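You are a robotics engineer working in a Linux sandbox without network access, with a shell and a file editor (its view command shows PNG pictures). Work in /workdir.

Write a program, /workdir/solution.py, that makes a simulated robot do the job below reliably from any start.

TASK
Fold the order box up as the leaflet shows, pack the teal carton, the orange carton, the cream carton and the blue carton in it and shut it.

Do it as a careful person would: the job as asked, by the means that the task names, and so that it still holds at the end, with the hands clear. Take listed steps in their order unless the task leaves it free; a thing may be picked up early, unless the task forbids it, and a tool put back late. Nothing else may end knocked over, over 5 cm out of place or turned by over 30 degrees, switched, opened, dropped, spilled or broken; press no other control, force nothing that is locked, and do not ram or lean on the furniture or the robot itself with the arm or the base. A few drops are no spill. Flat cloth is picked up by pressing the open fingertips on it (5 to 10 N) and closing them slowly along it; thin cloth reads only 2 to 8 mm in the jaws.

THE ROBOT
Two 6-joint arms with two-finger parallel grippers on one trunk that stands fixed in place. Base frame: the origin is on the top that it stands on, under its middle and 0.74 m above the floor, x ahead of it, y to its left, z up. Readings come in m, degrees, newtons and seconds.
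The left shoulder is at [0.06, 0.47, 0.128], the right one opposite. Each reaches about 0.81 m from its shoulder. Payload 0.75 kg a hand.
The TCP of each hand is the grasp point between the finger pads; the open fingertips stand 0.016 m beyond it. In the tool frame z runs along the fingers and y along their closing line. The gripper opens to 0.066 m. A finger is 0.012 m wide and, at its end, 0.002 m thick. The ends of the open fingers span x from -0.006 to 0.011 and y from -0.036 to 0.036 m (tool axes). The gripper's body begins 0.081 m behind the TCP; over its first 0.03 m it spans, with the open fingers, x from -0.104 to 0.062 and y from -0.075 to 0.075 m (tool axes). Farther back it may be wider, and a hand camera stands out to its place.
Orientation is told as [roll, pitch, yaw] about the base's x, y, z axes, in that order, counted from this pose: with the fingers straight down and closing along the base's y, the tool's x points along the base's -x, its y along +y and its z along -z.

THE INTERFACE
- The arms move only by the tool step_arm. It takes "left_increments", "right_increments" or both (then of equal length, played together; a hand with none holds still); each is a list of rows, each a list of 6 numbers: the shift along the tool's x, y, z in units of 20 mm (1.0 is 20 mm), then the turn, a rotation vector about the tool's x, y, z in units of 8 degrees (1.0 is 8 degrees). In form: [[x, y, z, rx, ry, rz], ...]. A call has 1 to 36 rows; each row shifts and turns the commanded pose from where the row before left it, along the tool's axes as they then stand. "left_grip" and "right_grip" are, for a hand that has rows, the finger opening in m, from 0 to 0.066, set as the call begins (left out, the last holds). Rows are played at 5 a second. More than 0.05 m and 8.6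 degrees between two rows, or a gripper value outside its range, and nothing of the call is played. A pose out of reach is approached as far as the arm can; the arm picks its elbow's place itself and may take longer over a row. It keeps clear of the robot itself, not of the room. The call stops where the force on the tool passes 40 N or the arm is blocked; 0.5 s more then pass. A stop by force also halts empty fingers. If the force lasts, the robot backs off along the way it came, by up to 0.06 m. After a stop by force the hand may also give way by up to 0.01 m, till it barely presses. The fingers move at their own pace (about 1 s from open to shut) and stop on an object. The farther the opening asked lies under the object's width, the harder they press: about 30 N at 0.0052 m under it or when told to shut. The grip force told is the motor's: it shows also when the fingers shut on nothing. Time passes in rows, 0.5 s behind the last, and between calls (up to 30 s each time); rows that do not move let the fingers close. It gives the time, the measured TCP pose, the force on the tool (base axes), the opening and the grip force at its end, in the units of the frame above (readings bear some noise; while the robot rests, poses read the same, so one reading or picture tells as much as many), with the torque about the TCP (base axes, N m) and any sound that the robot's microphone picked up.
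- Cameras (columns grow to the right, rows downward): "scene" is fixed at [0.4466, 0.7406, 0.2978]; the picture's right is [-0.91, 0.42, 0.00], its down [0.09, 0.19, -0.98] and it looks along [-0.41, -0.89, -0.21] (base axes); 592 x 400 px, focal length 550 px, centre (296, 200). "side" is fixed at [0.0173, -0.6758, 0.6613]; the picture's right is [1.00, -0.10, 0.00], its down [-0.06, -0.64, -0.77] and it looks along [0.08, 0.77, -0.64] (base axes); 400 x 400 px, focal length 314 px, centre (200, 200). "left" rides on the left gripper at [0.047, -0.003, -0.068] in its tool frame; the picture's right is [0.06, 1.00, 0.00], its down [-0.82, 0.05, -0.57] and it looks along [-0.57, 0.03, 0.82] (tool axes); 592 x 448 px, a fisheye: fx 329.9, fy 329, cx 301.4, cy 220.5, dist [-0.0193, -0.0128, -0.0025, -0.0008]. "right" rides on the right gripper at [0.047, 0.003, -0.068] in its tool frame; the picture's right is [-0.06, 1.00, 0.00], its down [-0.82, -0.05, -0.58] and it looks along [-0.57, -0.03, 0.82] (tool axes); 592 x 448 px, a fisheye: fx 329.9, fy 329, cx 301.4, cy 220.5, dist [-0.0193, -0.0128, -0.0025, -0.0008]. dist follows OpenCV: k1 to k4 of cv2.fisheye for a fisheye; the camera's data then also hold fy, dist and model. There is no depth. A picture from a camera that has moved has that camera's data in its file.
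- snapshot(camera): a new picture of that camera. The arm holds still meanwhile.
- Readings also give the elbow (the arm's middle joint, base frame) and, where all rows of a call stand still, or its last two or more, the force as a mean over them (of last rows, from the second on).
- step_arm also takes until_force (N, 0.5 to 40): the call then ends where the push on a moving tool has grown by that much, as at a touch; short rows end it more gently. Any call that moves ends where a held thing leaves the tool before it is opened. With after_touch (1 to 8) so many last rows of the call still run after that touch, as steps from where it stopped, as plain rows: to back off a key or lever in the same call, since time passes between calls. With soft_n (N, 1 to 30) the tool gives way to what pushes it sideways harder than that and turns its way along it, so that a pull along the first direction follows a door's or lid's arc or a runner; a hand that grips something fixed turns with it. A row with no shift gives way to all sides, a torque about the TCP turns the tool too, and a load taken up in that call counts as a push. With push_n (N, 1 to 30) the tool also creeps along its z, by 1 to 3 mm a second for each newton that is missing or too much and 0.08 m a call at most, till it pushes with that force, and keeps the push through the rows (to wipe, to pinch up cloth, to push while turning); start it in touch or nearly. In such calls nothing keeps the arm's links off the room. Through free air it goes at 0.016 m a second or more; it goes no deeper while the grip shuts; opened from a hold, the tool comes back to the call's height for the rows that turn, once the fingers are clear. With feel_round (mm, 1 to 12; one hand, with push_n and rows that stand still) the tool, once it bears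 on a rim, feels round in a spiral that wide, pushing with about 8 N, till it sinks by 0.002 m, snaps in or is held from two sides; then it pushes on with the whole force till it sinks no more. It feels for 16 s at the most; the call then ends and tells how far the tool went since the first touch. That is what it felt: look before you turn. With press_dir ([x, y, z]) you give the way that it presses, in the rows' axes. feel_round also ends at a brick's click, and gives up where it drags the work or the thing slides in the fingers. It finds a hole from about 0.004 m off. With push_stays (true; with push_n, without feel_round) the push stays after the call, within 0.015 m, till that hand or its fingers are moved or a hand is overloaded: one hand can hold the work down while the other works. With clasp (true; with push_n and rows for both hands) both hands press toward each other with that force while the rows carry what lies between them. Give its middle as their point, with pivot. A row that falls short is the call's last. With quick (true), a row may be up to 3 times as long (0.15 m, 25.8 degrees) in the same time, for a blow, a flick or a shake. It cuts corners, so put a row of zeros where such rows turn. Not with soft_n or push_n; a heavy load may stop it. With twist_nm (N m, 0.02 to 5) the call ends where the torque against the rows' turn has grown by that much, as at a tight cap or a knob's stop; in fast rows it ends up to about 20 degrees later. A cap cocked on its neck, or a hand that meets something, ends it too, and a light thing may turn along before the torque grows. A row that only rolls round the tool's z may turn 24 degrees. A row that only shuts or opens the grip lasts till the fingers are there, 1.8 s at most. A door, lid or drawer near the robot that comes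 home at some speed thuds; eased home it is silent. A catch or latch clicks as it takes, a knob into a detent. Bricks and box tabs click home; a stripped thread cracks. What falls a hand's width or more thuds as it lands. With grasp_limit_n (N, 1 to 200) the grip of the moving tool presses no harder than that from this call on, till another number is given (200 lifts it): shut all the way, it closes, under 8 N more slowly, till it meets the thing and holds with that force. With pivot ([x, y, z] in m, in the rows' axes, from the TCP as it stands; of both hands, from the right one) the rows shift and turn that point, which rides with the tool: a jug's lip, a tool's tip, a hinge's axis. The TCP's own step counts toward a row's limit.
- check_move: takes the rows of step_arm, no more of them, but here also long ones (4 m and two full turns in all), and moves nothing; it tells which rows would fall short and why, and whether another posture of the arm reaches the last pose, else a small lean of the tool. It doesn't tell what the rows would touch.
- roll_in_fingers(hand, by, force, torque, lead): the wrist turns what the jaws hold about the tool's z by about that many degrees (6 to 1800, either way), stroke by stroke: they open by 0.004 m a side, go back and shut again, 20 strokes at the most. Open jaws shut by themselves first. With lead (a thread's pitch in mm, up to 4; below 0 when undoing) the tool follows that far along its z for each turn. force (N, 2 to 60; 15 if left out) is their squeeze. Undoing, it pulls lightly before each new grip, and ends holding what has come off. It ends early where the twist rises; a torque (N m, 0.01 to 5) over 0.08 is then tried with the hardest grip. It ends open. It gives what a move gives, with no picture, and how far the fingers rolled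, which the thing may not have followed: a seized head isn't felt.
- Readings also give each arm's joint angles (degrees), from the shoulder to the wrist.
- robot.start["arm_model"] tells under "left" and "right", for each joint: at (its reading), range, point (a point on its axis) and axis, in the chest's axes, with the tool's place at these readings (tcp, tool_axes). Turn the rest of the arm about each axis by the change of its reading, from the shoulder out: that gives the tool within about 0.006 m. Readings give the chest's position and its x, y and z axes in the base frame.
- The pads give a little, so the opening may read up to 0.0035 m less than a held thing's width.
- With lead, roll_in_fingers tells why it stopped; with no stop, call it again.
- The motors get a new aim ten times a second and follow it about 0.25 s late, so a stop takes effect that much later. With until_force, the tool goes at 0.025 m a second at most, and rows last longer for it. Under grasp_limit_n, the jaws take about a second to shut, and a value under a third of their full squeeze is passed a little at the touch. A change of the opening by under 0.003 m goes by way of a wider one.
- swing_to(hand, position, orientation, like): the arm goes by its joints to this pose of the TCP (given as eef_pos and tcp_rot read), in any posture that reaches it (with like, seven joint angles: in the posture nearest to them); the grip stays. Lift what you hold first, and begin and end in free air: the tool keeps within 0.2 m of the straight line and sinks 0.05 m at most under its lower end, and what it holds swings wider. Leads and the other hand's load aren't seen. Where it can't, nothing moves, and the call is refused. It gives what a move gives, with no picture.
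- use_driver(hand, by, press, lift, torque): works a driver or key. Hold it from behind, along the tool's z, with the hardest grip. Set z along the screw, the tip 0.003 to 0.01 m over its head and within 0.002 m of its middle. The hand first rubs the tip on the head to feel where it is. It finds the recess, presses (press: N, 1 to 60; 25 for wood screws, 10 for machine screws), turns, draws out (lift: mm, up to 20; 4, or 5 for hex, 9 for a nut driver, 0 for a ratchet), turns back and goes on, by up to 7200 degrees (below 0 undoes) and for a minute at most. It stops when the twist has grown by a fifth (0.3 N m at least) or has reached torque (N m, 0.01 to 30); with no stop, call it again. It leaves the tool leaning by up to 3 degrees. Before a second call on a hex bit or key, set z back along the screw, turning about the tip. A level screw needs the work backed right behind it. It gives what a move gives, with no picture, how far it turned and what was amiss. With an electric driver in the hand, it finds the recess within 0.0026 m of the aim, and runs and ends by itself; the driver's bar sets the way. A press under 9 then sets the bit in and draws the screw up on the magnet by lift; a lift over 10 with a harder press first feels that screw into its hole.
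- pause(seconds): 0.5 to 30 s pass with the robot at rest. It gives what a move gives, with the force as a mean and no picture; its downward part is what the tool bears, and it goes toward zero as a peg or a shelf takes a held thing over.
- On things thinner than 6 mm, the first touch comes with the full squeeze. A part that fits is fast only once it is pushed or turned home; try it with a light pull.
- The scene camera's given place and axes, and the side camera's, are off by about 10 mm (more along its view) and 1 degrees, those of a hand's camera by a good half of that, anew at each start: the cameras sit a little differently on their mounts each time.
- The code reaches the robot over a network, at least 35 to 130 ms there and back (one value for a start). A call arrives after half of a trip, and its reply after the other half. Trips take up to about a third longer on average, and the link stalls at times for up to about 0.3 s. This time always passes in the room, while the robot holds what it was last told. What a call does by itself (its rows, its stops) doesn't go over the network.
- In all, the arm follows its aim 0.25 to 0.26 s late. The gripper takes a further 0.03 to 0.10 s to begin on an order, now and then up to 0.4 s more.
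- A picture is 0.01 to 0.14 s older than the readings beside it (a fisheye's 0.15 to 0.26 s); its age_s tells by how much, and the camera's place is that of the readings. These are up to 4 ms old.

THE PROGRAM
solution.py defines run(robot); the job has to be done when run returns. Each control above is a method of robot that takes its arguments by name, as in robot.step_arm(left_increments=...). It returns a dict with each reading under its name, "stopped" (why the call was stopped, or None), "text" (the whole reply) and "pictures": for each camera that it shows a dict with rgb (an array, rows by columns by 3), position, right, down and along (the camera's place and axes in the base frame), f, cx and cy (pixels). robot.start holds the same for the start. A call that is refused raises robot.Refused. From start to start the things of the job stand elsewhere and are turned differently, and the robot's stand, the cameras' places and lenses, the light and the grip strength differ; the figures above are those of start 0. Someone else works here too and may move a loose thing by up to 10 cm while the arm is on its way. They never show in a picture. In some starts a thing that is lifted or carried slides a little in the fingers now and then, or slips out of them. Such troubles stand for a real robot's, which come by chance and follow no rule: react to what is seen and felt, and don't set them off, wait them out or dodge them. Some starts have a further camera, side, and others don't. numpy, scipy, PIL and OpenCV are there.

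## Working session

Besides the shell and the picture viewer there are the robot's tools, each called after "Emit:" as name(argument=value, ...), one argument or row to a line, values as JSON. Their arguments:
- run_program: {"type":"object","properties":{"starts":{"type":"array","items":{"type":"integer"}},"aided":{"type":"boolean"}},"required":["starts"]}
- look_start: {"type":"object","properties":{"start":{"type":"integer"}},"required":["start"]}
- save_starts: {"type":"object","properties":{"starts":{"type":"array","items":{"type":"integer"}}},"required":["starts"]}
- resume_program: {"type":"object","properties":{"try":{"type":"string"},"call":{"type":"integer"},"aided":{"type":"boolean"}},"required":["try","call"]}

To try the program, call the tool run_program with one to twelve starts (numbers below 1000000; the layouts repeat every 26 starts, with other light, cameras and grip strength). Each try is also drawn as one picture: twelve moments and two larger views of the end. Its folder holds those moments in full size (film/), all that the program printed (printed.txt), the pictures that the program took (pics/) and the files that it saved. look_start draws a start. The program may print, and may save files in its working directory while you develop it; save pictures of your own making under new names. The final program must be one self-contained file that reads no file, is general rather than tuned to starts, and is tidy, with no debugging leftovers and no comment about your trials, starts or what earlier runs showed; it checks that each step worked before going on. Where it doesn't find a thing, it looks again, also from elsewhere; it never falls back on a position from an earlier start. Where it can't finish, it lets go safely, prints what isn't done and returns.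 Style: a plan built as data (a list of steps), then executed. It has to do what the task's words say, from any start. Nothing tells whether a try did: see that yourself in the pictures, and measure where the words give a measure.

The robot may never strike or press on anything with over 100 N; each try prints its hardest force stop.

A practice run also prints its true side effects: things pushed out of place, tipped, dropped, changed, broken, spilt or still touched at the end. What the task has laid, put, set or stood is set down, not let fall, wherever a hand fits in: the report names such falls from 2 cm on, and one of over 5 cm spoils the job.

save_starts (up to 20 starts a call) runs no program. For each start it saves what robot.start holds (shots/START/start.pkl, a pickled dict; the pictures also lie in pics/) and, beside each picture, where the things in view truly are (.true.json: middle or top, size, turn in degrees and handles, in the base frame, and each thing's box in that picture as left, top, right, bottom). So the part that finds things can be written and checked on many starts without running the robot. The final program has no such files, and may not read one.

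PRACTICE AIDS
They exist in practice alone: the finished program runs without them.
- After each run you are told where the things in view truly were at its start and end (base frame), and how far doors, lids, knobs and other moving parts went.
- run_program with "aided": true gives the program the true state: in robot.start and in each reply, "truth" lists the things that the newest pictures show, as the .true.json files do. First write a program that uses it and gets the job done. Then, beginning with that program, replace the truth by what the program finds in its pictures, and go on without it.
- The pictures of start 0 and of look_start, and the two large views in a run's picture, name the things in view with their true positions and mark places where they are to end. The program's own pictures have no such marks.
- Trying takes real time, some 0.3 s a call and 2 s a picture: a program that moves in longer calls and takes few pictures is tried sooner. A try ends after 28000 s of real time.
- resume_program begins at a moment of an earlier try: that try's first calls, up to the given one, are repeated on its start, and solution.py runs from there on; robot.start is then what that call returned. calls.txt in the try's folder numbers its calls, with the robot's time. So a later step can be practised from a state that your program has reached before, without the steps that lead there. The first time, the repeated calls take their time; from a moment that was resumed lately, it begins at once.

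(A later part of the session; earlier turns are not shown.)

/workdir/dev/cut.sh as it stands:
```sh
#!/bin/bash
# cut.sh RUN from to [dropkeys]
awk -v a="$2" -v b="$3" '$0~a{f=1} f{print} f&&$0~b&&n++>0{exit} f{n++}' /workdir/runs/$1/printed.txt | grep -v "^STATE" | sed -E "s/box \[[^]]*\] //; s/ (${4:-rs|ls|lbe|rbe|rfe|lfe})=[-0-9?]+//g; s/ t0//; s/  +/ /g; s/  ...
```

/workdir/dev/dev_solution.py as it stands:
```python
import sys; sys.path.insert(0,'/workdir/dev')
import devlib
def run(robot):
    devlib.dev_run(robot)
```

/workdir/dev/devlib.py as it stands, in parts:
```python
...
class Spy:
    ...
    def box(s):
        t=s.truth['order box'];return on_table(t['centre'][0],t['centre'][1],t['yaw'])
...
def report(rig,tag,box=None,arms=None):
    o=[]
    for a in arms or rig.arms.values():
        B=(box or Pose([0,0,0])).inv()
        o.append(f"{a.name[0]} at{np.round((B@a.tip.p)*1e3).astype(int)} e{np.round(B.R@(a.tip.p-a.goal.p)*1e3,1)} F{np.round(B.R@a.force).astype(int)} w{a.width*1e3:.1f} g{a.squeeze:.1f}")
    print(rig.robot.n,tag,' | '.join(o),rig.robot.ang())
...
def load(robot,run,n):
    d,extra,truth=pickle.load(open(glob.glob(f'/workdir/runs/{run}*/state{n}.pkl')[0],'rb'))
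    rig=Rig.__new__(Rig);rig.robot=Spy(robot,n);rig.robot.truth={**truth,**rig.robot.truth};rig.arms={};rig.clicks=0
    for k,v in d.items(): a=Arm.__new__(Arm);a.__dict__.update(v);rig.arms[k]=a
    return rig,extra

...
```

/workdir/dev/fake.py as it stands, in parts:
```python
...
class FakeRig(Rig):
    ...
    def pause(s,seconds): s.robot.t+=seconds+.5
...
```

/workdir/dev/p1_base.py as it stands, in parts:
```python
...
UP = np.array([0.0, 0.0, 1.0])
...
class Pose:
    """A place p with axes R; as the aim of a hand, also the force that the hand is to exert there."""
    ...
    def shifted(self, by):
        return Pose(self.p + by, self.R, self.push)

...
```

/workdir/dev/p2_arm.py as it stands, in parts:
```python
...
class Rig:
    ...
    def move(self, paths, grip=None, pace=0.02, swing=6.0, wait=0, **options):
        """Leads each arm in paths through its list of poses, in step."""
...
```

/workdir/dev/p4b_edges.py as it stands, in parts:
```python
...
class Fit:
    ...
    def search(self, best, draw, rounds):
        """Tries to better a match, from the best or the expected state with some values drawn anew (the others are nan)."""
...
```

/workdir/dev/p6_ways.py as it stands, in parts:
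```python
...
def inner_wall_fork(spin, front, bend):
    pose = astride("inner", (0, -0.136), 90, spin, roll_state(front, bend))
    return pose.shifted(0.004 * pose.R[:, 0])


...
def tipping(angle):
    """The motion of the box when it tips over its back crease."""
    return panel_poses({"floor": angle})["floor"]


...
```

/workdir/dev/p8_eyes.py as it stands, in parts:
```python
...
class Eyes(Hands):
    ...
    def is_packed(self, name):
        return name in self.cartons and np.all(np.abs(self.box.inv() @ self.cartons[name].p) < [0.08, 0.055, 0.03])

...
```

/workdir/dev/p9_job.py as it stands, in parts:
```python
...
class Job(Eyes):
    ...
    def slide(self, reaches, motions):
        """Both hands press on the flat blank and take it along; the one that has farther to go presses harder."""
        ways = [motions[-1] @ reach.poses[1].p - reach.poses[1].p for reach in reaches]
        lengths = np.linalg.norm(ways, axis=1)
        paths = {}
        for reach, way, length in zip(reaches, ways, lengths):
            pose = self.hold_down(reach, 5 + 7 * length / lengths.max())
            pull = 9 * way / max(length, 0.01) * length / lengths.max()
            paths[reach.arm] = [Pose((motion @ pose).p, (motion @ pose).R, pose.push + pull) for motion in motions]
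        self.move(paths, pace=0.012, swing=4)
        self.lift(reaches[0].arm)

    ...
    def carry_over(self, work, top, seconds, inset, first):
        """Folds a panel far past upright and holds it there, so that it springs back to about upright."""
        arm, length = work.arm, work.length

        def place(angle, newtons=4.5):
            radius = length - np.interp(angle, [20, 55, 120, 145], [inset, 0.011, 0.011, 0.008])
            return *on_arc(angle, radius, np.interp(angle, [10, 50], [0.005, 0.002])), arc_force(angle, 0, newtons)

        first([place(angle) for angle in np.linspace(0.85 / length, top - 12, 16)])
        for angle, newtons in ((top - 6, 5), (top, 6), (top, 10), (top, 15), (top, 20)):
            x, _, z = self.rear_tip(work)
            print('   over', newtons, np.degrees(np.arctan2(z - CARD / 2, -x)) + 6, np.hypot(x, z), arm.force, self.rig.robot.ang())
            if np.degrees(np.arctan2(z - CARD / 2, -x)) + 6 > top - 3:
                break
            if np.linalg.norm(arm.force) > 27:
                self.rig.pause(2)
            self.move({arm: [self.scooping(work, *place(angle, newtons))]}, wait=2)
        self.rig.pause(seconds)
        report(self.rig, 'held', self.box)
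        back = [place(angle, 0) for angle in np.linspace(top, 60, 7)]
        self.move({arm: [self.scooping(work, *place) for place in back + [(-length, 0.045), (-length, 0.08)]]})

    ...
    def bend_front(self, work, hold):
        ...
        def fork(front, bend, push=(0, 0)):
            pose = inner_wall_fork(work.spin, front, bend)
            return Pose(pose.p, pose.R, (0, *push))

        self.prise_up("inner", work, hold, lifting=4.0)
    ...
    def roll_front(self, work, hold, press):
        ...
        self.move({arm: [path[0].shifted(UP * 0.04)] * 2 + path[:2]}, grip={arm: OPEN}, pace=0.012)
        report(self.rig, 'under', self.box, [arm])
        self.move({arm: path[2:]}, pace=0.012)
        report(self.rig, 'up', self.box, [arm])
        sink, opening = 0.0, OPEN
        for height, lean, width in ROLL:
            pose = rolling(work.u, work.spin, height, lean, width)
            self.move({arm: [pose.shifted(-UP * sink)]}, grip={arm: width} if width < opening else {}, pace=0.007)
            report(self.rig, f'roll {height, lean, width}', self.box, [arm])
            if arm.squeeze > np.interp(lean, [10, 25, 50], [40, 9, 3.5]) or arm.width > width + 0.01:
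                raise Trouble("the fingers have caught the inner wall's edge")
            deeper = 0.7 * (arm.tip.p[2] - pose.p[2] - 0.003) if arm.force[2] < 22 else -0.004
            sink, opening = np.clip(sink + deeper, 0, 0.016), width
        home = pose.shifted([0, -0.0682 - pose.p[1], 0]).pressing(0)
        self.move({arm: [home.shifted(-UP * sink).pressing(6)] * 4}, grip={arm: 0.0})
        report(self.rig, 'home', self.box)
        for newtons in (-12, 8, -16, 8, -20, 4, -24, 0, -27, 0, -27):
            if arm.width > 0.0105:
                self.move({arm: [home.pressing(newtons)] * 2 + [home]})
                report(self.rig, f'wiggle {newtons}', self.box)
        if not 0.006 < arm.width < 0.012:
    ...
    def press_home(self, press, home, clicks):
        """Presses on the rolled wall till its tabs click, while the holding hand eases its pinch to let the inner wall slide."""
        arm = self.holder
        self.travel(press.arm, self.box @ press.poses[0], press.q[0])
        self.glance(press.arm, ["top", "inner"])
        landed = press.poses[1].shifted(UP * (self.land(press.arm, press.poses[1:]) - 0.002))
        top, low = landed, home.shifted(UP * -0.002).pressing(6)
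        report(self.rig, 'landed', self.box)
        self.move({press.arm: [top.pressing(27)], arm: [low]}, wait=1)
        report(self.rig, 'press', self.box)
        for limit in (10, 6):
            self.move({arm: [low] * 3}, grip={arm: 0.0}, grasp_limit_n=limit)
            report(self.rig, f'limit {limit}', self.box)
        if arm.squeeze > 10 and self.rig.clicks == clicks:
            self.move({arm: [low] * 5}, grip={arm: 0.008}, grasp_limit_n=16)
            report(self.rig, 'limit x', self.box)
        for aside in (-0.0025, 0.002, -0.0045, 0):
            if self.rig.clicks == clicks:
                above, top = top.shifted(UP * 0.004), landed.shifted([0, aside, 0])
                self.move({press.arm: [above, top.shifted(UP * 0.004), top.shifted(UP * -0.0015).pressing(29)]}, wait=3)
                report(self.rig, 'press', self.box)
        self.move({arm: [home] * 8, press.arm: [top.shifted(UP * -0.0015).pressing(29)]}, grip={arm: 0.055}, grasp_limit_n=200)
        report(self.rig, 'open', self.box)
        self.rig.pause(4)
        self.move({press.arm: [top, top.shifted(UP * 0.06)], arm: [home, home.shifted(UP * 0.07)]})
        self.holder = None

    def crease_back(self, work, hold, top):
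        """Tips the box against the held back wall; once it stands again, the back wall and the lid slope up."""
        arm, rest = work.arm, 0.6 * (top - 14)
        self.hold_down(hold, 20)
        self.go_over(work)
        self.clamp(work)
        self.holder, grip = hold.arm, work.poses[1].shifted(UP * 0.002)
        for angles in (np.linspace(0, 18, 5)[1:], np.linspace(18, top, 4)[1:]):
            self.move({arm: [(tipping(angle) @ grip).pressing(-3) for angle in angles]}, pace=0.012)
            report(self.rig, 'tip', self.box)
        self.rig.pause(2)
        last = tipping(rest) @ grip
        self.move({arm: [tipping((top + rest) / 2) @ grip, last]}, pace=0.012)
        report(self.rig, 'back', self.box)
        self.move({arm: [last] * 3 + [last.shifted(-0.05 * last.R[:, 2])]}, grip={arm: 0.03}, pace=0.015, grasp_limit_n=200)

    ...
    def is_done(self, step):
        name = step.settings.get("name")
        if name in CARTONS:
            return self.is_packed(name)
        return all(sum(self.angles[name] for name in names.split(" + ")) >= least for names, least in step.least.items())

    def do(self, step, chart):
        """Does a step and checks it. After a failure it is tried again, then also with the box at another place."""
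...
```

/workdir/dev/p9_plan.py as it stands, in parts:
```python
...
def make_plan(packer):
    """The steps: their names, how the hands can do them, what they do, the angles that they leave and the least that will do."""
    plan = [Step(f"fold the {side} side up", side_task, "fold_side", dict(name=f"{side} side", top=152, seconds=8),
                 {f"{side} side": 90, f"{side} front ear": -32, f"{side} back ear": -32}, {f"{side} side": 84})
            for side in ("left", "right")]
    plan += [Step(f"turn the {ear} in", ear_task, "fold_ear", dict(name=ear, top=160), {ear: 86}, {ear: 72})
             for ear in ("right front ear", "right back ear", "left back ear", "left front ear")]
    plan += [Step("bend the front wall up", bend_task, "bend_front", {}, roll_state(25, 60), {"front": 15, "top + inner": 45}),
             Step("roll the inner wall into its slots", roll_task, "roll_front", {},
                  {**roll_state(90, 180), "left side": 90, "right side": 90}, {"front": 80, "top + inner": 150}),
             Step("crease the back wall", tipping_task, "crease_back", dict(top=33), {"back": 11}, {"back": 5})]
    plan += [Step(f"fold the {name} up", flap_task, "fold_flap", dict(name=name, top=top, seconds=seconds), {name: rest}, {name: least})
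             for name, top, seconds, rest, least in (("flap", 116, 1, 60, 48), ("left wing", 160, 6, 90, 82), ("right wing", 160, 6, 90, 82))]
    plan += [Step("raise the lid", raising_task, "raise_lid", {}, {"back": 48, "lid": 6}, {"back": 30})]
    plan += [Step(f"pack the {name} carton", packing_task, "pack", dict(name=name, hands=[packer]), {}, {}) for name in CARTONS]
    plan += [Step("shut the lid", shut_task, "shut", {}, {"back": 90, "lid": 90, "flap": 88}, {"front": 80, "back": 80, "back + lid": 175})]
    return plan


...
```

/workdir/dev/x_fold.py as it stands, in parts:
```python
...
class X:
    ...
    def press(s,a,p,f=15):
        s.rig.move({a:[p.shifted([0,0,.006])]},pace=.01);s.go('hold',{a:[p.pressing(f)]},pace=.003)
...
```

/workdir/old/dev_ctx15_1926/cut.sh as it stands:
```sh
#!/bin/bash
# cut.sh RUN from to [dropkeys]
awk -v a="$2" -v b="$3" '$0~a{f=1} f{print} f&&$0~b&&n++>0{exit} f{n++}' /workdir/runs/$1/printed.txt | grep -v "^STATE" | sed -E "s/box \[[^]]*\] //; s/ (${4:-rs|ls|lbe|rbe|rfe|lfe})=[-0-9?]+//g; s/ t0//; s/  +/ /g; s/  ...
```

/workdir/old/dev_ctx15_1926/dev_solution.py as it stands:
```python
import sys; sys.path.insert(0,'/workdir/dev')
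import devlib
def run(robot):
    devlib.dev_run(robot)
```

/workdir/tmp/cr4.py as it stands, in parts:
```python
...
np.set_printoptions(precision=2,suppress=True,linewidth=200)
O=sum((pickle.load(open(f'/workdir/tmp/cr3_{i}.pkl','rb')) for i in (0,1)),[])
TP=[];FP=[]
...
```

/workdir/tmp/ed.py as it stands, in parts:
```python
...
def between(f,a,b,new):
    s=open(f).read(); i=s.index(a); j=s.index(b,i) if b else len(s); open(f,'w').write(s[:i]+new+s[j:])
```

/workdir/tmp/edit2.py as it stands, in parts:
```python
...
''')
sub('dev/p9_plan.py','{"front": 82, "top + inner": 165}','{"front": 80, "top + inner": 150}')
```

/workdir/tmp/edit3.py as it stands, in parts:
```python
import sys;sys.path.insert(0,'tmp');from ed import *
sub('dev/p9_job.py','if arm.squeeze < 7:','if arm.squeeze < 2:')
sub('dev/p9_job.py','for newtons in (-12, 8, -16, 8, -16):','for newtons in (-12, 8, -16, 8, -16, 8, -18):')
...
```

```bash
cd /workdir; W=200 dev/cut.sh 060_start22 '## .*bend the front' '## .*roll the inner' | tail -32; echo; W=200 dev/cut.sh 060_start24 '## .*bend the front' '## .*roll the inner' | tail -26; grep -c click runs/060_start*/printed.txt
```

```text
## 289 bend the front wall up -170.0 fw=31 wt=6 iw=48
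 use room 16 l c2 [ -30 -109 46] z[ 0. 0.7 -0.7] x[ 1. -0. -0.] q5 38 || r c5 [35 3 3] z[-0. -0.5 -0.9] x[-0. -0.9 0.5] q5 46 || r c8 [ 78 -66 54] z[-0.5 -0.5 -0.8] x[ 0.7 -0.7 -0. ] q5 43
 see292 glance sh1.89 am75 e(0.4,-0.7,-0.4)
 see298 glance sh2.02 am56 e(-0.2,0.7,-0.4)
299 under l at[-31 -87 41] e[-0.6 -1.6 0.3] F[ 5 -5 2] w65.9 g0.1 -170.0 fw=31 wt=6 iw=48
300 up l at[-30 -55 72] e[ 0.5 -0.4 -0.6] F[-1 -4 4] w66.0 g0.5 -170.0 fw=90 wt=6 iw=48
301 roll (0.045, 56, 0.057) l at[-30 -58 70] e[0.5 1.5 1.4] F[ 0 -1 4] w57.1 g0.2 -171.0 fw=90 wt=6 iw=48
302 roll (0.044, 56, 0.044) l at[-29 -60 65] e[0.8 2.3 2.6] F[-1 -1 6] w44.2 g0.2 -171.0 fw=90 wt=6 iw=48
303 roll (0.04, 42, 0.044) l at[-30 -57 57] e[-0.4 1.9 2.4] F[-1 -3 -6] w44.2 g0.0 -171.0 fw=90 wt=7 iw=60
304 roll (0.035, 28, 0.044) l at[-31 -53 48] e[-0.5 2.2 3. ] F[ 4 -7 2] w44.2 g0.1 -171.0 fw=90 wt=11 iw=78
305 roll (0.031, 17, 0.037) l at[-31 -55 40] e[-1.1 2.7 4.1] F[ 2 -6 4] w37.2 g0.4 -171.0 fw=90 wt=15 iw=96
306 roll (0.028, 9, 0.029) l at[-32 -59 33] e[-2.3 1.6 3.6] F[ 3 -7 4] w27.6 g2.8 -171.0 fw=89 wt=14 iw=120
307 roll (0.023, 3, 0.021) l at[-32 -61 27] e[-2.5 3.3 4.3] F[ 2 -4 8] w21.8 g3.2 -171.0 fw=90 wt=18 iw=132
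308 roll (0.017, 0, 0.013) l at[-32 -64 24] e[-2.5 4.2 7.8] F[ 3 -6 18] w15.0 g13.0 -171.0 fw=90 wt=37 iw=128
309 home l at[-32 -67 21] e[-2.3 1. 7.4] F[ 4 -7 20] w8.6 g24.5 | r at[34 1 7] e[-2. -1.1 -0.3] F[-3 -4 22] w0.0 g25.6 -171.0 fw=91 wt=54 iw=124
 see314 glance sh2.00 am29 e(-0.3,-1.4,0.3)
315 landed l at[-32 -67 21] e[-2.1 1.3 3.8] F[-1 0 -3] w8.2 g23.4 | r at[ 77 -68 56] e[-0.9 -1.7 3.9] F[-1 -2 6] w0.0 g25.8 -171.0 fw=90 wt=59 iw=120
316 press l at[-32 -67 20] e[-2. 1.5 4.6] F[-1 -1 18] w8.3 g23.7 | r at[ 77 -67 55] e[-1.1 -0.6 0.6] F[ -3 -10 28] w0.0 g25.5 -171.0 fw=90 wt=65 iw=115
317 limit 10 l at[-32 -67 19] e[-1.9 1.4 4.1] F[-1 0 17] w8.3 g23.1 | r at[ 77 -66 54] e[-1.1 -0.3 0. ] F[ -4 -10 29] w0.0 g25.5 -171.0 fw=90 wt=69 iw=111
318 limit 6 l at[-32 -67 19] e[-2.1 1.5 3.5] F[-1 0 15] w8.4 g23.5 | r at[ 77 -66 54] e[-1. -0.2 -0.1] F[ -2 -10 28] w0.0 g25.7 -171.0 fw=90 wt=74 iw=107
319 limit x l at[-32 -67 18] e[-2.2 1.4 3.5] F[ 0 -2 0] w8.4 g23.8 | r at[ 77 -66 54] e[-0.9 -0.1 -0.4] F[-3 -9 29] w0.0 g25.9 -171.0 fw=90 wt=75 iw=106
320 press l at[-32 -67 19] e[-2.1 1.5 3.6] F[-1 -1 1] w8.4 g24.0 | r at[ 78 -67 53] e[-0.1 1.3 0.6] F[-2 -9 33] w0.0 g26.0 -171.0 fw=90 wt=76 iw=104
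321 press l at[-32 -67 19] e[-2.1 1.6 3.7] F[0 0 0] w8.4 g23.8 | r at[ 78 -65 54] e[ 0.2 -1.5 1.2] F[-2 -8 33] w0.0 g25.7 -171.0 fw=90 wt=75 iw=105
322 press l at[-32 -67 18] e[-1.9 1.2 3.3] F[ 0 -2 0] w8.4 g23.7 | r at[ 78 -69 54] e[-0.3 1.8 0.9] F[ 4 10 31] w0.0 g25.4 -171.0 fw=90 wt=77 iw=104
 !! 323 ['stopped in row 13 (right hand): the force on the tool passed its limit at 40 N (the readings are from after the stop); the commanded pose is now the measured one']
roll the inner wall into its slots: a move was cut short: stopped in row 13 (right hand): the force on the tool passed its limit at 40 N (the readings are from after the stop); the commanded pose is n
 look 0 [70.84 2.09 66.12] True True
 see331 look sh2.09 am66 e(-0.3,0.0,0.4)
## 331 roll the inner wall into its slots -171.0 fw=90 wt=72 iw=106

## 206 bend the front wall up 9.0 fw=29 wt=6 iw=54
 use room 20 r c2 [ 30 -109 46] z[ 0. 0.7 -0.7] x[-1. -0. -0.] q5 42 || l c11 [-35 16 3] z[-0. -0.3 -1. ] x[ 1. -0. -0.] q5 41 || l c4 [-78 -66 54] z[ 0.5 0. -0.9] x[-0. -1. -0.] q5 77
 see210 glance sh2.03 am35 e(-0.7,-0.1,-0.3)
 see215 glance sh2.11 am48 e(-0.8,0.5,-0.2)
216 under r at[ 32 -86 41] e[ 1.9 -0.5 1.6] F[-7 -7 2] w65.9 g0.1 9.0 fw=30 wt=6 iw=54
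217 up r at[ 29 -56 75] e[-1.4 -0.5 1.7] F[ 2 -2 3] w66.0 g0.2 9.0 fw=89 wt=6 iw=54
218 roll (0.045, 56, 0.057) r at[ 28 -58 72] e[-1.9 1.5 3.3] F[ 0 -2 3] w57.2 g0.0 9.0 fw=90 wt=6 iw=54
219 roll (0.044, 56, 0.044) r at[ 29 -61 68] e[-0.9 2.2 5.9] F[ 0 -2 6] w44.1 g0.1 9.0 fw=90 wt=6 iw=54
220 roll (0.04, 42, 0.044) r at[ 30 -56 64] e[-0.5 2.8 11.7] F[-13 -17 10] w44.2 g0.0 9.0 fw=91 wt=6 iw=54
221 roll (0.035, 28, 0.044) r at[ 30 -52 60] e[ 0. 4. 21.4] F[-15 -19 17] w44.5 g1.4 9.0 fw=91 wt=8 iw=60
222 roll (0.031, 17, 0.037) r at[ 32 -51 54] e[ 2. 5.8 32.9] F[-16 -20 24] w38.0 g2.5 10.0 fw=91 wt=10 iw=72
223 roll (0.028, 9, 0.029) r at[ 33 -54 51] e[ 2.7 6.5 31.5] F[-14 -16 22] w29.6 g1.7 10.0 fw=91 wt=12 iw=82
 !! 224 ['stopped in row 2 (right hand): the force on the tool passed its limit at 40 N (the readings are from after the stop); the commanded pose is now the measured one']
roll the inner wall into its slots: a move was cut short: stopped in row 2 (right hand): the force on the tool passed its limit at 40 N (the readings are from after the stop); the commanded pose is no
 look 0 [89.31 2.06 93.8 ] True False
 look 1 [178.76 2.09 173.08] True False
 see239 look sh2.09 am173 e(0.3,-0.5,-0.2) top:4/7 inner:61/58
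## 239 roll the inner wall into its slots 12.0 fw=52? wt=7 iw=58
runs/060_start14/printed.txt:1
runs/060_start15/printed.txt:1
runs/060_start16/printed.txt:1
runs/060_start17/printed.txt:1
runs/060_start19/printed.txt:1
runs/060_start20/printed.txt:1
runs/060_start21/printed.txt:1
runs/060_start22/printed.txt:0
runs/060_start23/printed.txt:1
runs/060_start24/printed.txt:1
runs/060_start25/printed.txt:1
runs/060_start26/printed.txt:1
```

```bash
cd /workdir; cat > tmp/lim.py <<'E'
import sys,re,glob
for f in sorted(glob.glob(f'/workdir/runs/{sys.argv[1]}*/printed.txt')):
    o=[];h=None
    for l in open(f):
        m=re.match(r'\d+ roll \(0.017.*?\) ([lr]) ',l)
        if m: h=m[1];o.append('\n   '+h)
        if 'click' in l: o.append('CLICK')
        m=re.match(r'\d+ (home|wiggle|landed|press|limit \w+|open) ',l)
        if m and h:
            w=re.search(h+r' at\[[^]]*\] e\[[^]]*\] F\[[^]]*\] w(\S+) g(\S+)',l);t=re.search(r'wt=(\d+)',l)
            o.append(f"{m[1].replace('limit ','L')}:w{w[1]} g{float(w[2]):.0f} t{t[1] if t else 0}|")
    print(f.split('/')[-2],*o)
E
python3 tmp/lim.py 060; sed -n 305,325p runs/060_start22/calls.txt | cut -c1-250; grep -n "def play" -A32 dev/p2_arm.py
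```

```text
060_start14 
   r home:w11.9 g32 t37| wiggle:w9.7 g26 t48| landed:w8.8 g14 t56| CLICK press:w8.8 g17 t80| L10:w9.0 g10 t80| L6:w9.2 g7 t83| open:w54.5 g0 t87|
060_start15 
   r home:w13.7 g30 t29| wiggle:w11.4 g27 t39| wiggle:w10.6 g24 t44| wiggle:w9.5 g22 t49| landed:w8.7 g14 t56| CLICK press:w8.7 g16 t80| L10:w9.1 g10 t81| L6:w9.1 g7 t85| open:w54.7 g0 t91|
060_start16 
   r home:w10.7 g26 t46| wiggle:w8.0 g31 t56| landed:w8.2 g17 t59| press:w8.3 g17 t61| CLICK L10:w8.8 g11 t80| L6:w9.0 g7 t81| open:w54.9 g0 t89|
060_start17 
   r home:w8.4 g26 t55| landed:w8.4 g17 t59| press:w8.4 g17 t61| L10:w8.8 g11 t77| CLICK L6:w9.0 g7 t81| open:w54.3 g0 t90|
060_start19 
   r home:w10.3 g27 t48| landed:w8.3 g14 t59| press:w8.5 g14 t62| L10:w9.0 g12 t78| CLICK L6:w9.0 g6 t81| open:w54.8 g0 t88|
060_start20 
   r home:w9.9 g22 t51| landed:w8.4 g13 t59| press:w8.4 g13 t61| L10:w8.8 g10 t68| CLICK L6:w9.0 g8 t80| open:w54.6 g0 t86|
060_start21 
   l home:w10.7 g22 t45| wiggle:w8.1 g28 t56| landed:w8.3 g16 t59| press:w8.4 g17 t66| CLICK L10:w8.8 g11 t80| L6:w9.0 g7 t82| open:w54.6 g0 t88|
060_start22 
   l home:w8.6 g24 t54| landed:w8.2 g23 t59| press:w8.3 g24 t65| L10:w8.3 g23 t69| L6:w8.4 g24 t74| Lx:w8.4 g24 t75| press:w8.4 g24 t76| press:w8.4 g24 t75| press:w8.4 g24 t77|
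060_start23 
   r home:w13.5 g21 t37| wiggle:w11.9 g21 t42| wiggle:w10.4 g19 t48| landed:w8.3 g15 t59| press:w8.6 g15 t70| CLICK L10:w8.8 g11 t80| L6:w9.2 g7 t84| open:w55.3 g0 t90|
060_start24 
   r home:w12.1 g33 t38| wiggle:w9.0 g24 t52| landed:w8.5 g15 t58| press:w8.6 g15 t68| CLICK L10:w8.8 g11 t81| L6:w9.1 g7 t82| open:w54.9 g0 t86|
060_start25 
   r home:w8.1 g29 t56| landed:w8.3 g18 t60| press:w8.3 g18 t63| CLICK L10:w8.8 g11 t80| L6:w9.1 g8 t82| open:w55.1 g0 t88|
060_start26 
   r home:w11.3 g16 t47| wiggle:w8.4 g19 t56| landed:w8.4 g14 t59| press:w8.9 g14 t74| CLICK L10:w8.9 g11 t81| L6:w8.9 g7 t85| open:w55.4 g0 t91|
305 547.6 s step_arm
306 549.2 s step_arm
307 550.2 s step_arm
308 551.8 s step_arm
309 553.2 s step_arm
310 554.0 s step_arm
311 556.1 s step_arm
312 557.8 s swing_to
313 558.9 s pause
314 559.0 s snapshot
315 561.2 s step_arm
316 562.8 s step_arm
317 564.0 s step_arm
318 565.3 s step_arm
319 567.4 s step_arm
320 570.8 s step_arm
321 574.2 s step_arm
322 577.7 s step_arm
323 580.8 s step_arm
324 582.1 s step_arm
325 583.5 s step_arm
204:    def play(self, plans, grip, options):
205-        """Sends one call. A card that slips from between the fingers ends it early; the rest is then sent anew."""
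206-        call = dict(options)
207-        runs = {arm: [arm.command] + [arm.chain(row[3])[0] for row in plan] for arm, plan in plans.items()}
208-        gaps = np.array([[a.gap(b) for a, b in zip(run, run[1:])] for run in runs.values()])
209-        counts = (gaps / [0.049, 8.5]).max(axis=(0, 2)).astype(int) + 1
210-        for arm, run in runs.items():
211-            aims = [a.toward(b, k / count) for a, b, count in zip(run, run[1:], counts) for k in range(count)] + run[-1:]
212-            steps = [a.inv() @ b for a, b in zip(aims, aims[1:])]
213-            call[arm.name + "_increments"] = [np.r_[step.p / 0.02, np.degrees(log_rot(step.R)) / 8].tolist() for step in steps]
214-            if arm in grip:
215-                call[arm.name + "_grip"] = float(grip[arm])
216-        reply = self.call("step_arm", **call)
217-        for arm, plan in plans.items():
218-            arm.command, (arm.goal, arm.q_goal, arm.way, arm.q_command) = runs[arm][-1], plan[-1]
219-        self.take(reply)
220-        slipped = re.search(r"row (\d+).*held thing left", reply["stopped"] or "")
221-        if slipped and not any(len(arm.load) for arm in plans):
222-            rest = {arm: plan[np.searchsorted(np.cumsum(counts[:-1]), int(slipped[1])):] for arm, plan in plans.items()}
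223-            for arm in self.arms.values():
224-                arm.command = arm.reading
225-                rest.setdefault(arm, [(arm.goal, arm.q_goal, arm.way, arm.q_command)] * max(map(len, rest.values())))
226-            return self.play(rest, grip, options)
227-        if reply["stopped"] or "out of reach" in reply["text"]:
228-            for arm in self.arms.values() if reply["stopped"] else plans:
229-                arm.resync()
230-            raise Trouble(f"a move was cut short: {reply['stopped'] or 'out of reach'}")
231-        for arm in plans:
232-            if np.abs(arm.q - arm.q_goal).max() > 0.2:
233-                arm.q_goal = arm.joints_for(arm.goal, arm.q, arm.way)
234-
235-    def swing_to(self, arm, command):
236-        """Sends an arm through free air to a joint command; from then on, its commanded pose is a known one.
```

```bash
cd /workdir; grep -n "    def move" -A36 dev/p2_arm.py | head -60; python3 - <<'E'
import pickle,numpy as np
L=pickle.load(open('runs/060_start22/log.pkl','rb'))
for n,d in L:
    if 306<=n<=327: print(n,[(k,round(a['w']*1e3,1),a['g']) for k,a in d.items()])
E
cat > solution.py <<'E'
def run(robot):
    def go(tag, n=5, **k):
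        r = robot.step_arm(left_increments=[[0]*6]*n, **k)
        t = {x['name'].replace('order box ',''): x.get('now') for x in r.get('truth') or []}
        print(tag, k, 'w', r['left_grip_width'], 'g', r['left_grasp_force'], 'top', t.get('wall top'), t.get('inner wall'), t.get('front wall'), r['stopped'], [l for l in r['text'].split('\n') if not l.startswith(('left_','right_','t:','chest'))])
    print(robot.start['left_grip_width'], robot.start['left_grasp_force'])
    go('same')
    go('a', left_grip=0.0, grasp_limit_n=6)
    go('b', left_grip=0.0075, grasp_limit_n=200)
    go('b2')
    go('c', left_grip=0.0085, grasp_limit_n=200)
    go('d', left_grip=0.012)
    go('e', left_grip=0.008)
    go('f', left_grip=0.0, grasp_limit_n=6)
    go('f2')
E
```

```text
188:    def move(self, paths, grip=None, pace=0.02, swing=6.0, wait=0, **options):
189-        """Leads each arm in paths through its list of poses, in step."""
190-        tips = {arm: [] for arm in paths}
191-        last = {arm: arm.goal for arm in paths}
192-        for i in range(max(len(path) for path in paths.values())):
193-            aims = {arm: path[min(i, len(path) - 1)] for arm, path in paths.items()}
194-            gaps = np.array([[*last[arm].gap(aims[arm]), np.linalg.norm(aims[arm].push - last[arm].push),
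195-                              np.ptp(arm.joints_along(last[arm], aims[arm]), axis=0).max()] for arm in paths])
196-            count = max(1, int(np.ceil((gaps / [pace, swing, 6.5, 0.18]).max() - 1e-6)))
197-            for arm in paths:
198-                tips[arm] += [last[arm].toward(aims[arm], k / count) for k in range(1, count + 1)]
199-            last = aims
200-        plans = {arm: arm.commands_for(tips[arm] + [last[arm]] * wait) for arm in paths}
201-        for first in range(0, len(next(iter(plans.values()))), 32):
202-            self.play({arm: plan[first:first + 32] for arm, plan in plans.items()}, grip or {}, options)
203-
204-    def play(self, plans, grip, options):
205-        """Sends one call. A card that slips from between the fingers ends it early; the rest is then sent anew."""
206-        call = dict(options)
207-        runs = {arm: [arm.command] + [arm.chain(row[3])[0] for row in plan] for arm, plan in plans.items()}
208-        gaps = np.array([[a.gap(b) for a, b in zip(run, run[1:])] for run in runs.values()])
209-        counts = (gaps / [0.049, 8.5]).max(axis=(0, 2)).astype(int) + 1
210-        for arm, run in runs.items():
211-            aims = [a.toward(b, k / count) for a, b, count in zip(run, run[1:], counts) for k in range(count)] + run[-1:]
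212-            steps = [a.inv() @ b for a, b in zip(aims, aims[1:])]
213-            call[arm.name + "_increments"] = [np.r_[step.p / 0.02, np.degrees(log_rot(step.R)) / 8].tolist() for step in steps]
214-            if arm in grip:
215-                call[arm.name + "_grip"] = float(grip[arm])
216-        reply = self.call("step_arm", **call)
217-        for arm, plan in plans.items():
218-            arm.command, (arm.goal, arm.q_goal, arm.way, arm.q_command) = runs[arm][-1], plan[-1]
219-        self.take(reply)
220-        slipped = re.search(r"row (\d+).*held thing left", reply["stopped"] or "")
221-        if slipped and not any(len(arm.load) for arm in plans):
222-            rest = {arm: plan[np.searchsorted(np.cumsum(counts[:-1]), int(slipped[1])):] for arm, plan in plans.items()}
223-            for arm in self.arms.values():
224-                arm.command = arm.reading
306 [('left', 27.6, 2.8), ('right', 0.0, 25.7)]
307 [('left', 21.8, 3.2), ('right', 0.0, 25.6)]
308 [('left', 15.0, 13.0), ('right', 0.0, 26.0)]
309 [('left', 8.6, 24.5), ('right', 0.0, 25.6)]
310 [('left', 8.2, 22.8), ('right', 0.0, 26.0)]
311 [('left', 8.2, 22.8), ('right', 0.0, 26.0)]
312 [('left', 8.2, 22.7), ('right', 0.0, 26.0)]
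313 [('left', 8.2, 22.3), ('right', 0.0, 25.7)]
315 [('left', 8.2, 23.4), ('right', 0.0, 25.8)]
316 [('left', 8.3, 23.7), ('right', 0.0, 25.5)]
317 [('left', 8.3, 23.1), ('right', 0.0, 25.5)]
318 [('left', 8.4, 23.5), ('right', 0.0, 25.7)]
319 [('left', 8.4, 23.8), ('right', 0.0, 25.9)]
320 [('left', 8.4, 24.0), ('right', 0.0, 26.0)]
321 [('left', 8.4, 23.8), ('right', 0.0, 25.7)]
322 [('left', 8.4, 23.7), ('right', 0.0, 25.4)]
323 [('left', 8.4, 23.8), ('right', 0.0, 26.0)]
324 [('left', 28.4, 0.1), ('right', 0.0, 25.5)]
325 [('left', 28.4, 0.0), ('right', 0.0, 25.3)]
326 [('left', 28.4, 0.1), ('right', 0.0, 26.0)]
327 [('left', 28.4, 0.1), ('right', 0.0, 26.0)]
```

Emit:
resume_program(
  try="060_start22",
  call=316,
  aided=true,
)

```text
start 22: the program ran to its end; ended at 578 s after 9 calls; force stops 0; side effects: order front is still touched; order roll is still touched; order inner is still touched; picture: runs/061_start22/film.png
truly, at the start (base frame, m): order box middle [0.185, 0.025, 0.002], turned -119.0 degrees; teal carton middle [0.068, -0.209, 0.014], turned -83.0 degrees; order box inside top [0.187, 0.024, 0.003], turned -119.0 degrees; orange carton middle [0.074, -0.289, 0.013], turned -89.0 degrees; cream carton middle [0.161, -0.202, 0.013], turned -89.0 degrees; blue carton middle [0.167, -0.282, 0.014], turned -83.0 degrees; order box leaflet middle [0.564, 0.126, 0.133], turned -77.0 degrees; order box left side middle [0.244, 0.13, 0.002], turned to 0.0 degrees (shut 90.0, open 0.0); order box left front ear middle [0.159, 0.177, 0.002], turned to -0.0 degrees (shut 90.0, open 0.0); picking tray middle [0.119, -0.245, 0.006], turned -86.0 degrees; order box left back ear middle [0.327, 0.084, 0.002], turned to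 0.0 degrees (shut 90.0, open 0.0); order box right lid wing middle [0.297, -0.163, 0.002], turned to 0.0 degrees (shut 90.0, open 0.0)
truly, at the end (base frame, m): order box middle [0.289, 0.138, 0.002], turned -171.0 degrees; teal carton middle [0.068, -0.209, 0.014], turned -83.0 degrees; order box inside top [0.29, 0.137, 0.003], turned -171.0 degrees; orange carton middle [0.074, -0.289, 0.013], turned -89.0 degrees; cream carton middle [0.161, -0.202, 0.013], turned -89.0 degrees; blue carton middle [0.167, -0.282, 0.014], turned -83.0 degrees; order box left front ear middle [0.346, 0.216, 0.026], turned to 90.0 degrees (shut 90.0, open 0.0); order box inner wall middle [0.279, 0.202, 0.026], turned to 95.1 degrees (shut 90.0, open 0.0); order box front wall middle [0.278, 0.209, 0.026], turned to 90.5 degrees (shut 90.0, open 0.0); order box wall top middle [0.279, 0.205, 0.05], turned to 85.4 degrees (shut 90.0, open 0.0); order box right front ear middle [0.212, 0.195, 0.026], turned to 90.0 degrees (shut 90.0, open 0.0); order box right side middle [0.194, 0.123, 0.026], turned to 89.1 degrees (shut 90.0, open 0.0); order box left side middle [0.385, 0.153, 0.026], turned to 89.1 degrees (shut 90.0, open 0.0); order box right back ear middle [0.231, 0.058, 0.026], turned to 84.9 degrees (shut 90.0, open 0.0); order box left back ear middle [0.37, 0.08, 0.026], turned to 85.5 degrees (shut 90.0, open 0.0); order box back wall middle [0.305, 0.044, 0.002], turned to -0.0 degrees (shut 90.0, open 0.0)
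truly, parts that move: order box left side turns from 90 (shut) to 0 (open) degrees: 0 at the start, 0 to 153.8 on the way, 89.1 at the end; order box left front ear turns from 90 (shut) to 0 (open) degrees: -0 at the start, -56.1 to 155.8 on the way, 90 at the end; order box left back ear turns from 90 (shut) to 0 (open) degrees: 0 at the start, -56 to 152 on the way, 85.5 at the end; order box right lid wing turns from 90 (shut) to 0 (open) degrees: 0 at the start, 0 to 0.9 on the way, 0.7 at the end; order box right back ear turns from 90 (shut) to 0 (open) degrees: 0 at the start, -61.7 to 154.6 on the way, 84.9 at the end; order box right side turns from 90 (shut) to 0 (open) degrees: 0 at the start, 0 to 155.6 on the way, 89.1 at the end; order box front wall turns from 90 (shut) to 0 (open) degrees: -0 at the start, -0.1 to 90.7 on the way, 90.5 at the end; order box wall top turns from 90 (shut) to 0 (open) degrees: -0 at the start, -0 to 85.4 on the way, 85.4 at the end
0.0083 23.8
same {} w 0.0084 g 23.7 top 70.7 109.5 90.4 None ["left joints allow a turn about the tool's z of: [230.0, -120.0]"]
a {'left_grip': 0.0, 'grasp_limit_n': 6} w 0.0084 g 24.1 top 75.5 104.8 90.4 None ["left joints allow a turn about the tool's z of: [230.0, -120.0]"]
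b {'left_grip': 0.0075, 'grasp_limit_n': 200} w 0.0084 g 24.2 top 76.8 103.6 90.3 None ["left joints allow a turn about the tool's z of: [230.0, -120.0]"]
b2 {} w 0.0084 g 23.9 top 76.9 103.4 90.3 None ["left joints allow a turn about the tool's z of: [230.0, -120.0]"]
c {'left_grip': 0.0085, 'grasp_limit_n': 200} w 0.0086 g 16.6 top 84.7 95.9 90.5 None ["left joints allow a turn about the tool's z of: [230.0, -120.0]", 'heard: click, click']
d {'left_grip': 0.012} w 0.0118 g 0.1 top 85.1 95.4 90.5 None ["left joints allow a turn about the tool's z of: [230.0, -120.0]"]
e {'left_grip': 0.008} w 0.0092 g 4.9 top 85.4 95.2 90.5 None ["left joints allow a turn about the tool's z of: [230.0, -120.0]"]
f {'left_grip': 0.0, 'grasp_limit_n': 6} w 0.0092 g 5.3 top 85.4 95.2 90.5 None ["left joints allow a turn about the tool's z of: [230.0, -120.0]"]
f2 {} w 0.0092 g 4.8 top 85.4 95.1 90.5 None ["left joints allow a turn about the tool's z of: [230.0, -120.0]"]
```

```bash
cd /workdir; cat > solution.py <<'E'
def run(robot):
    def go(tag, n=5, **k):
        r = robot.step_arm(left_increments=[[0]*6]*n, **k)
        t = {x['name'].replace('order box ',''): x.get('now') for x in r.get('truth') or []}
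        print(tag, k, 'w', r['left_grip_width'], 'g', r['left_grasp_force'], 'top', t.get('wall top'), t.get('inner wall'), t.get('front wall'), r['stopped'], [l for l in r['text'].split('\n') if l.startswith('heard')])
    go('a', n=1, left_grip=0.0088, grasp_limit_n=10)
    go('a2', n=1)
    go('a3', n=3)
    go('f', left_grip=0.0, grasp_limit_n=10)
    go('f', left_grip=0.0, grasp_limit_n=6)
    print(' '*2500+'.')
E
sed -i 's/^    print(. .\*2500.*$//' solution.py
```

```text
(no output)
```

Emit:
resume_program(
  try="060_start22",
  call=316,
  aided=true,
)

```text
start 22: the program ran to its end; ended at 570 s after 5 calls; force stops 0; side effects: order front is still touched; order roll is still touched; order inner is still touched; picture: runs/062_start22/film.png
truly, at the start (base frame, m): order box middle [0.185, 0.025, 0.002], turned -119.0 degrees; teal carton middle [0.068, -0.209, 0.014], turned -83.0 degrees; order box inside top [0.187, 0.024, 0.003], turned -119.0 degrees; orange carton middle [0.074, -0.289, 0.013], turned -89.0 degrees; cream carton middle [0.161, -0.202, 0.013], turned -89.0 degrees; blue carton middle [0.167, -0.282, 0.014], turned -83.0 degrees; order box leaflet middle [0.564, 0.126, 0.133], turned -77.0 degrees; order box left side middle [0.244, 0.13, 0.002], turned to 0.0 degrees (shut 90.0, open 0.0); order box left front ear middle [0.159, 0.177, 0.002], turned to -0.0 degrees (shut 90.0, open 0.0); picking tray middle [0.119, -0.245, 0.006], turned -86.0 degrees; order box left back ear middle [0.327, 0.084, 0.002], turned to 0.0 degrees (shut 90.0, open 0.0); order box right lid wing middle [0.297, -0.163, 0.002], turned to 0.0 degrees (shut 90.0, open 0.0)
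truly, at the end (base frame, m): order box middle [0.29, 0.139, 0.002], turned -171.0 degrees; teal carton middle [0.068, -0.209, 0.014], turned -83.0 degrees; order box inside top [0.29, 0.137, 0.003], turned -171.0 degrees; orange carton middle [0.074, -0.289, 0.013], turned -89.0 degrees; cream carton middle [0.161, -0.202, 0.013], turned -89.0 degrees; blue carton middle [0.167, -0.282, 0.014], turned -83.0 degrees; order box inner wall middle [0.279, 0.202, 0.028], turned to 110.0 degrees (shut 90.0, open 0.0); order box front wall middle [0.278, 0.209, 0.026], turned to 90.5 degrees (shut 90.0, open 0.0); order box wall top middle [0.279, 0.206, 0.051], turned to 68.6 degrees (shut 90.0, open 0.0); order box right front ear middle [0.212, 0.195, 0.026], turned to 90.0 degrees (shut 90.0, open 0.0); order box right side middle [0.194, 0.123, 0.026], turned to 88.8 degrees (shut 90.0, open 0.0); order box left side middle [0.385, 0.154, 0.026], turned to 88.7 degrees (shut 90.0, open 0.0); order box right back ear middle [0.232, 0.058, 0.026], turned to 84.9 degrees (shut 90.0, open 0.0); order box left back ear middle [0.37, 0.081, 0.026], turned to 85.5 degrees (shut 90.0, open 0.0); order box back wall middle [0.305, 0.044, 0.002], turned to 0.0 degrees (shut 90.0, open 0.0); order box right lid wing middle [0.211, -0.066, 0.002], turned to 0.7 degrees (shut 90.0, open 0.0)
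truly, parts that move: order box left side turns from 90 (shut) to 0 (open) degrees: 0 at the start, 0 to 88.8 on the way, 88.7 at the end; order box left front ear turns from 90 (shut) to 0 (open) degrees: -0 at the start, -0 to -0 on the way, -0 at the end; order box left back ear turns from 90 (shut) to 0 (open) degrees: 0 at the start, 0 to 85.5 on the way, 85.5 at the end; order box right lid wing turns from 90 (shut) to 0 (open) degrees: 0 at the start, 0 to 0.7 on the way, 0.7 at the end; order box inner wall turns from 90 (shut) to 0 (open) degrees: 114.9 at the start, 109.7 to 114.9 on the way, 110 at the end; order box front wall turns from 90 (shut) to 0 (open) degrees: 90.4 at the start, 90.4 to 90.5 on the way, 90.5 at the end; order box wall top turns from 90 (shut) to 0 (open) degrees: 64.9 at the start, 64.9 to 68.7 on the way, 68.6 at the end; order box right front ear turns from 90 (shut) to 0 (open) degrees: 89.9 at the start, 89.9 to 90 on the way, 90 at the end
a {'left_grip': 0.0088, 'grasp_limit_n': 10} w 0.0098 g 4.5 top 68.7 109.7 90.5 None []
a2 {} w 0.0098 g 4.5 top 68.7 109.7 90.5 None []
a3 {} w 0.0098 g 4.6 top 68.7 109.7 90.5 None []
f {'left_grip': 0.0, 'grasp_limit_n': 10} w 0.0092 g 18.1 top 68.7 109.8 90.5 None []
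f {'left_grip': 0.0, 'grasp_limit_n': 6} w 0.0091 g 17.6 top 68.6 110.0 90.5 None []
```

```bash
cd /workdir; cp dev/dev_solution.py solution.py; grep -E "^[0-9]+ open " runs/060_start*/printed.txt | sed -E 's/.*start([0-9]+).*txt:/\1 /; s/box.*//' | cut -c1-170; sed -n 74,115p dev/p1_base.py; grep -n "^ROLL" -A4 dev/p6_ways.py
```

```text
14 253 open l at[-58 -64  50] e[ 1.5  2.1 -0.6] F[-1 -9 31] w0.0 g23.4 | r at[ 31 -69  27] e[1.9 2.9 9.9] F[ 2  0 -5] w54.5 g0.1 
15 266 open l at[-77 -65  51] e[ 1.   1.1 -0.6] F[-1 -2 34] w0.0 g22.1 | r at[ 33 -66  28] e[ 3.5  3.1 11.5] F[ 1  1 -5] w54.7 g0.0 
16 275 open l at[ 78 -66  51] e[0.3 0.2 0.5] F[-2 -3 35] w0.0 g25.3 | r at[-23 -69  25] e[ 6.2 -0.1  8.1] F[ 2 -2 -4] w54.9 g0.0 
17 279 open l at[ 77 -66  52] e[-0.9  0.5 -0.3] F[-8 -5 34] w0.0 g25.6 | r at[-26 -69  25] e[ 6.5 -2.2  8.2] F[-1  1 -6] w54.3 g0.1 
19 284 open l at[-75 -65  52] e[ 3.1  0.5 -0.2] F[ 1  3 32] w0.0 g20.1 | r at[ 35 -70  28] e[ 2.8  2.1 11.4] F[ 1  2 -4] w54.8 g0.0 
20 287 open l at[ 77 -68  52] e[-1.1 -1.8 -0.2] F[-6 -3 29] w0.0 g18.6 | r at[-29 -69  24] e[ 3.6 -1.5  7.3] F[-1 -1 -5] w54.6 g0.0 
21 282 open l at[-37 -66  29] e[-4.5  1.5 12.4] F[-2  1 -6] w54.6 g0.1 | r at[ 61 -65  51] e[ 0.6  1.3 -0.2] F[-5  6 31] w0.0 g25.7 
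23 275 open l at[ 77 -67  51] e[-0.6 -0.7 -0.2] F[-8 -6 35] w0.0 g16.2 | r at[-26 -68  23] e[ 4.  -0.   5.8] F[ 1  1 -6] w55.3 g0.0 
24 284 open l at[-78 -65  50] e[-0.4  1.5 -0.1] F[-2 -2 32] w0.0 g26.3 | r at[ 31 -67  29] e[ 1.9  1.1 12.3] F[ 4  2 -5] w54.9 g0.0 
25 294 open l at[ 75 -63  53] e[-2.7  2.8  0.2] F[-1  0 30] w0.0 g25.7 | r at[-30 -69  17] e[ 0.3  1.3 -0.3] F[ 0 -1 -6] w55.1 g0.1 
26 285 open l at[ 78 -66  50] e[0.  0.4 0.1] F[-8 -6 36] w0.0 g17.4 | r at[-24 -70  23] e[3.4 0.3 6. ] F[ 0  0 -6] w55.4 g0.1 

def hand_rot(heading, lean=0.0, spin=0.0):
    """Tool axes: the fingers lean from straight down toward the heading, then spin about themselves."""
    return rot_z(heading) @ rot_y(-lean) @ DOWN @ rot_z(spin)


class Pose:
    """A place p with axes R; as the aim of a hand, also the force that the hand is to exert there."""

    def __init__(self, p, R=np.eye(3), push=(0, 0, 0)):
        self.p, self.R, self.push = np.asarray(p, float), R, np.asarray(push, float)

    def __matmul__(self, other):
        if isinstance(other, Pose):
            return Pose(self.p + self.R @ other.p, self.R @ other.R, self.R @ other.push)
        return np.asarray(other, float) @ self.R.T + self.p

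    def inv(self):
        return Pose(-self.R.T @ self.p, self.R.T)

    def shifted(self, by):
        return Pose(self.p + by, self.R, self.push)

    def pressing(self, newtons):
        return Pose(self.p, self.R, -newtons * UP)

    def toward(self, other, part):
        return Pose(self.p + (other.p - self.p) * part, self.R @ exp_rot(log_rot(self.R.T @ other.R) * part),
                    self.push + (other.push - self.push) * part)

    def gap(self, other):
        """Distance in m and angle in degrees."""
        return np.linalg.norm(other.p - self.p), np.degrees(np.linalg.norm(log_rot(self.R.T @ other.R)))

    @property
    def yaw(self):
        return np.degrees(np.arctan2(self.R[1, 0], self.R[0, 0]))


def on_table(x, y, yaw):
    return Pose([x, y, 0.0], rot_z(yaw))

171:ROLL = [(0.045, 56, 0.057), (0.044, 56, 0.044), (0.04, 42, 0.044), (0.035, 28, 0.044), (0.031, 17, 0.037), (0.028, 9, 0.029),
172-        (0.023, 3, 0.021), (0.017, 0, 0.013)]
173-
174-
175-def lifting_front(u, spin, angle, radius, behind, newtons=0):
```

```bash
cd /workdir; python3 - <<'E'
import sys; sys.path.insert(0,'/workdir/tmp'); from ed import *
f='dev/p9_job.py'
between(f,'        top, low = landed, home.shifted','        report(self.rig, \'open\', self.box)','''        low = home.shifted(UP * -0.002).pressing(6)
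        report(self.rig, 'landed', self.box)
        for aside in (0, -0.0025, 0.002, -0.0045):
            top = landed.shifted([0, aside, 0])
            if aside:
                self.move({press.arm: [top.shifted(UP * 0.005)], arm: [home, home.pressing(-12), home]}, grip={arm: 0.0}, grasp_limit_n=16)
            self.move({press.arm: [top.pressing(27)], arm: [low]}, wait=1)
            report(self.rig, 'press', self.box)
            for limit in (10, 6):
                self.move({arm: [low] * 3}, grip={arm: 0.0}, grasp_limit_n=limit)
                report(self.rig, f'limit {limit}', self.box)
            if self.rig.clicks == clicks:
                self.rig.pause(3)
            if self.rig.clicks == clicks and arm.squeeze > 10:  # stalled jaws ease only when told to open
                self.move({arm: [low] * 3}, grip={arm: arm.width + 0.0003})
                report(self.rig, 'limit x', self.box)
            if self.rig.clicks > clicks:
                break
        self.move({arm: [home] * 8, press.arm: [top.shifted(UP * -0.001).pressing(28)]}, grip={arm: 0.055}, grasp_limit_n=200)
''')
sub(f,'''            report(self.rig, f'roll {height, lean, width}', self.box, [arm])
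''','''            report(self.rig, f'roll {height, lean, width}', self.box, [arm])
            if lean > 20 and arm.tip.p[2] > pose.p[2] + 0.007:  # the fingertip is stuck in the crease
                self.move({arm: [pose.shifted(by) for by in ([0, -0.005, 0.003], [0, -0.004, -0.002], [0, 0, -0.002])]}, pace=0.007)
                report(self.rig, f'unstuck', self.box, [arm])
''')
between(f,'        for angles in (np.linspace(0, 18, 5)[1:]','        self.rig.pause(2)\n        last = tipping','''        push = np.array([0, 2.0, 2.0])
        for angles in (np.linspace(0, 18, 5)[1:], np.linspace(18, top, 4)[1:], [top], [top]):
            self.move({arm: [(tipping(angle) @ grip).pushing(push) for angle in angles]}, pace=0.012)
            report(self.rig, f'tip {push[1]:.0f}', self.box)
            behind = (arm.goal.p - arm.tip.p) @ self.box.R[:, 1]
            if angles[-1] == top and behind < 0.003:
                break
            push = np.clip(push + [0, 700 * (behind - 0.001), 0], 0, 12)
''')
sub('dev/p1_base.py','''    def pressing(self, newtons):
        return Pose(self.p, self.R, -newtons * UP)
''','''    def pushing(self, force):
        return Pose(self.p, self.R, force)

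    def pressing(self, newtons):
        return self.pushing(-newtons * UP)
''')
sub(f,'''paths[reach.arm] = [Pose((motion @ pose).p, (motion @ pose).R, pose.push + pull) for motion in motions]''','''paths[reach.arm] = [(motion @ pose).pushing(pose.push + pull) for motion in motions]''')
sub(f,'''            pose = inner_wall_fork(work.spin, front, bend)
            return Pose(pose.p, pose.R, (0, *push))
''','''            return inner_wall_fork(work.spin, front, bend).pushing((0, *push))
''')
sub(f,'''            return self.is_packed(name)
''','''            return self.is_packed(name)
        if step.action == "roll_front" and not self.rig.clicks:
            return False
''')
sub('dev/p9_plan.py','{"back": 11}, {"back": 5}','{"back": 11}, {"back": 7}')
E
grep -n "clicks" dev/p*_*.py dev/fake.py | cut -c1-160; grep -E "see[0-9]+ look" runs/060_start*/printed.txt | grep -o "back:[0-9/-]*" | sort | uniq -c
```

```text
dev/p2_arm.py:174:        self.clicks = 0
dev/p2_arm.py:183:        self.clicks += reply["text"].count("click")
dev/p9_job.py:250:        arm, clicks = work.arm, self.rig.clicks
dev/p9_job.py:286:        self.press_home(press, home, clicks)
dev/p9_job.py:288:    def press_home(self, press, home, clicks):
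dev/p9_job.py:305:            if self.rig.clicks == clicks:
dev/p9_job.py:307:            if self.rig.clicks == clicks and arm.squeeze > 10:  # stalled jaws ease only when told to open
dev/p9_job.py:310:            if self.rig.clicks > clicks:
dev/p9_job.py:464:        if step.action == "roll_front" and not self.rig.clicks:
      1 back:90/88
      1 back:92/88
```

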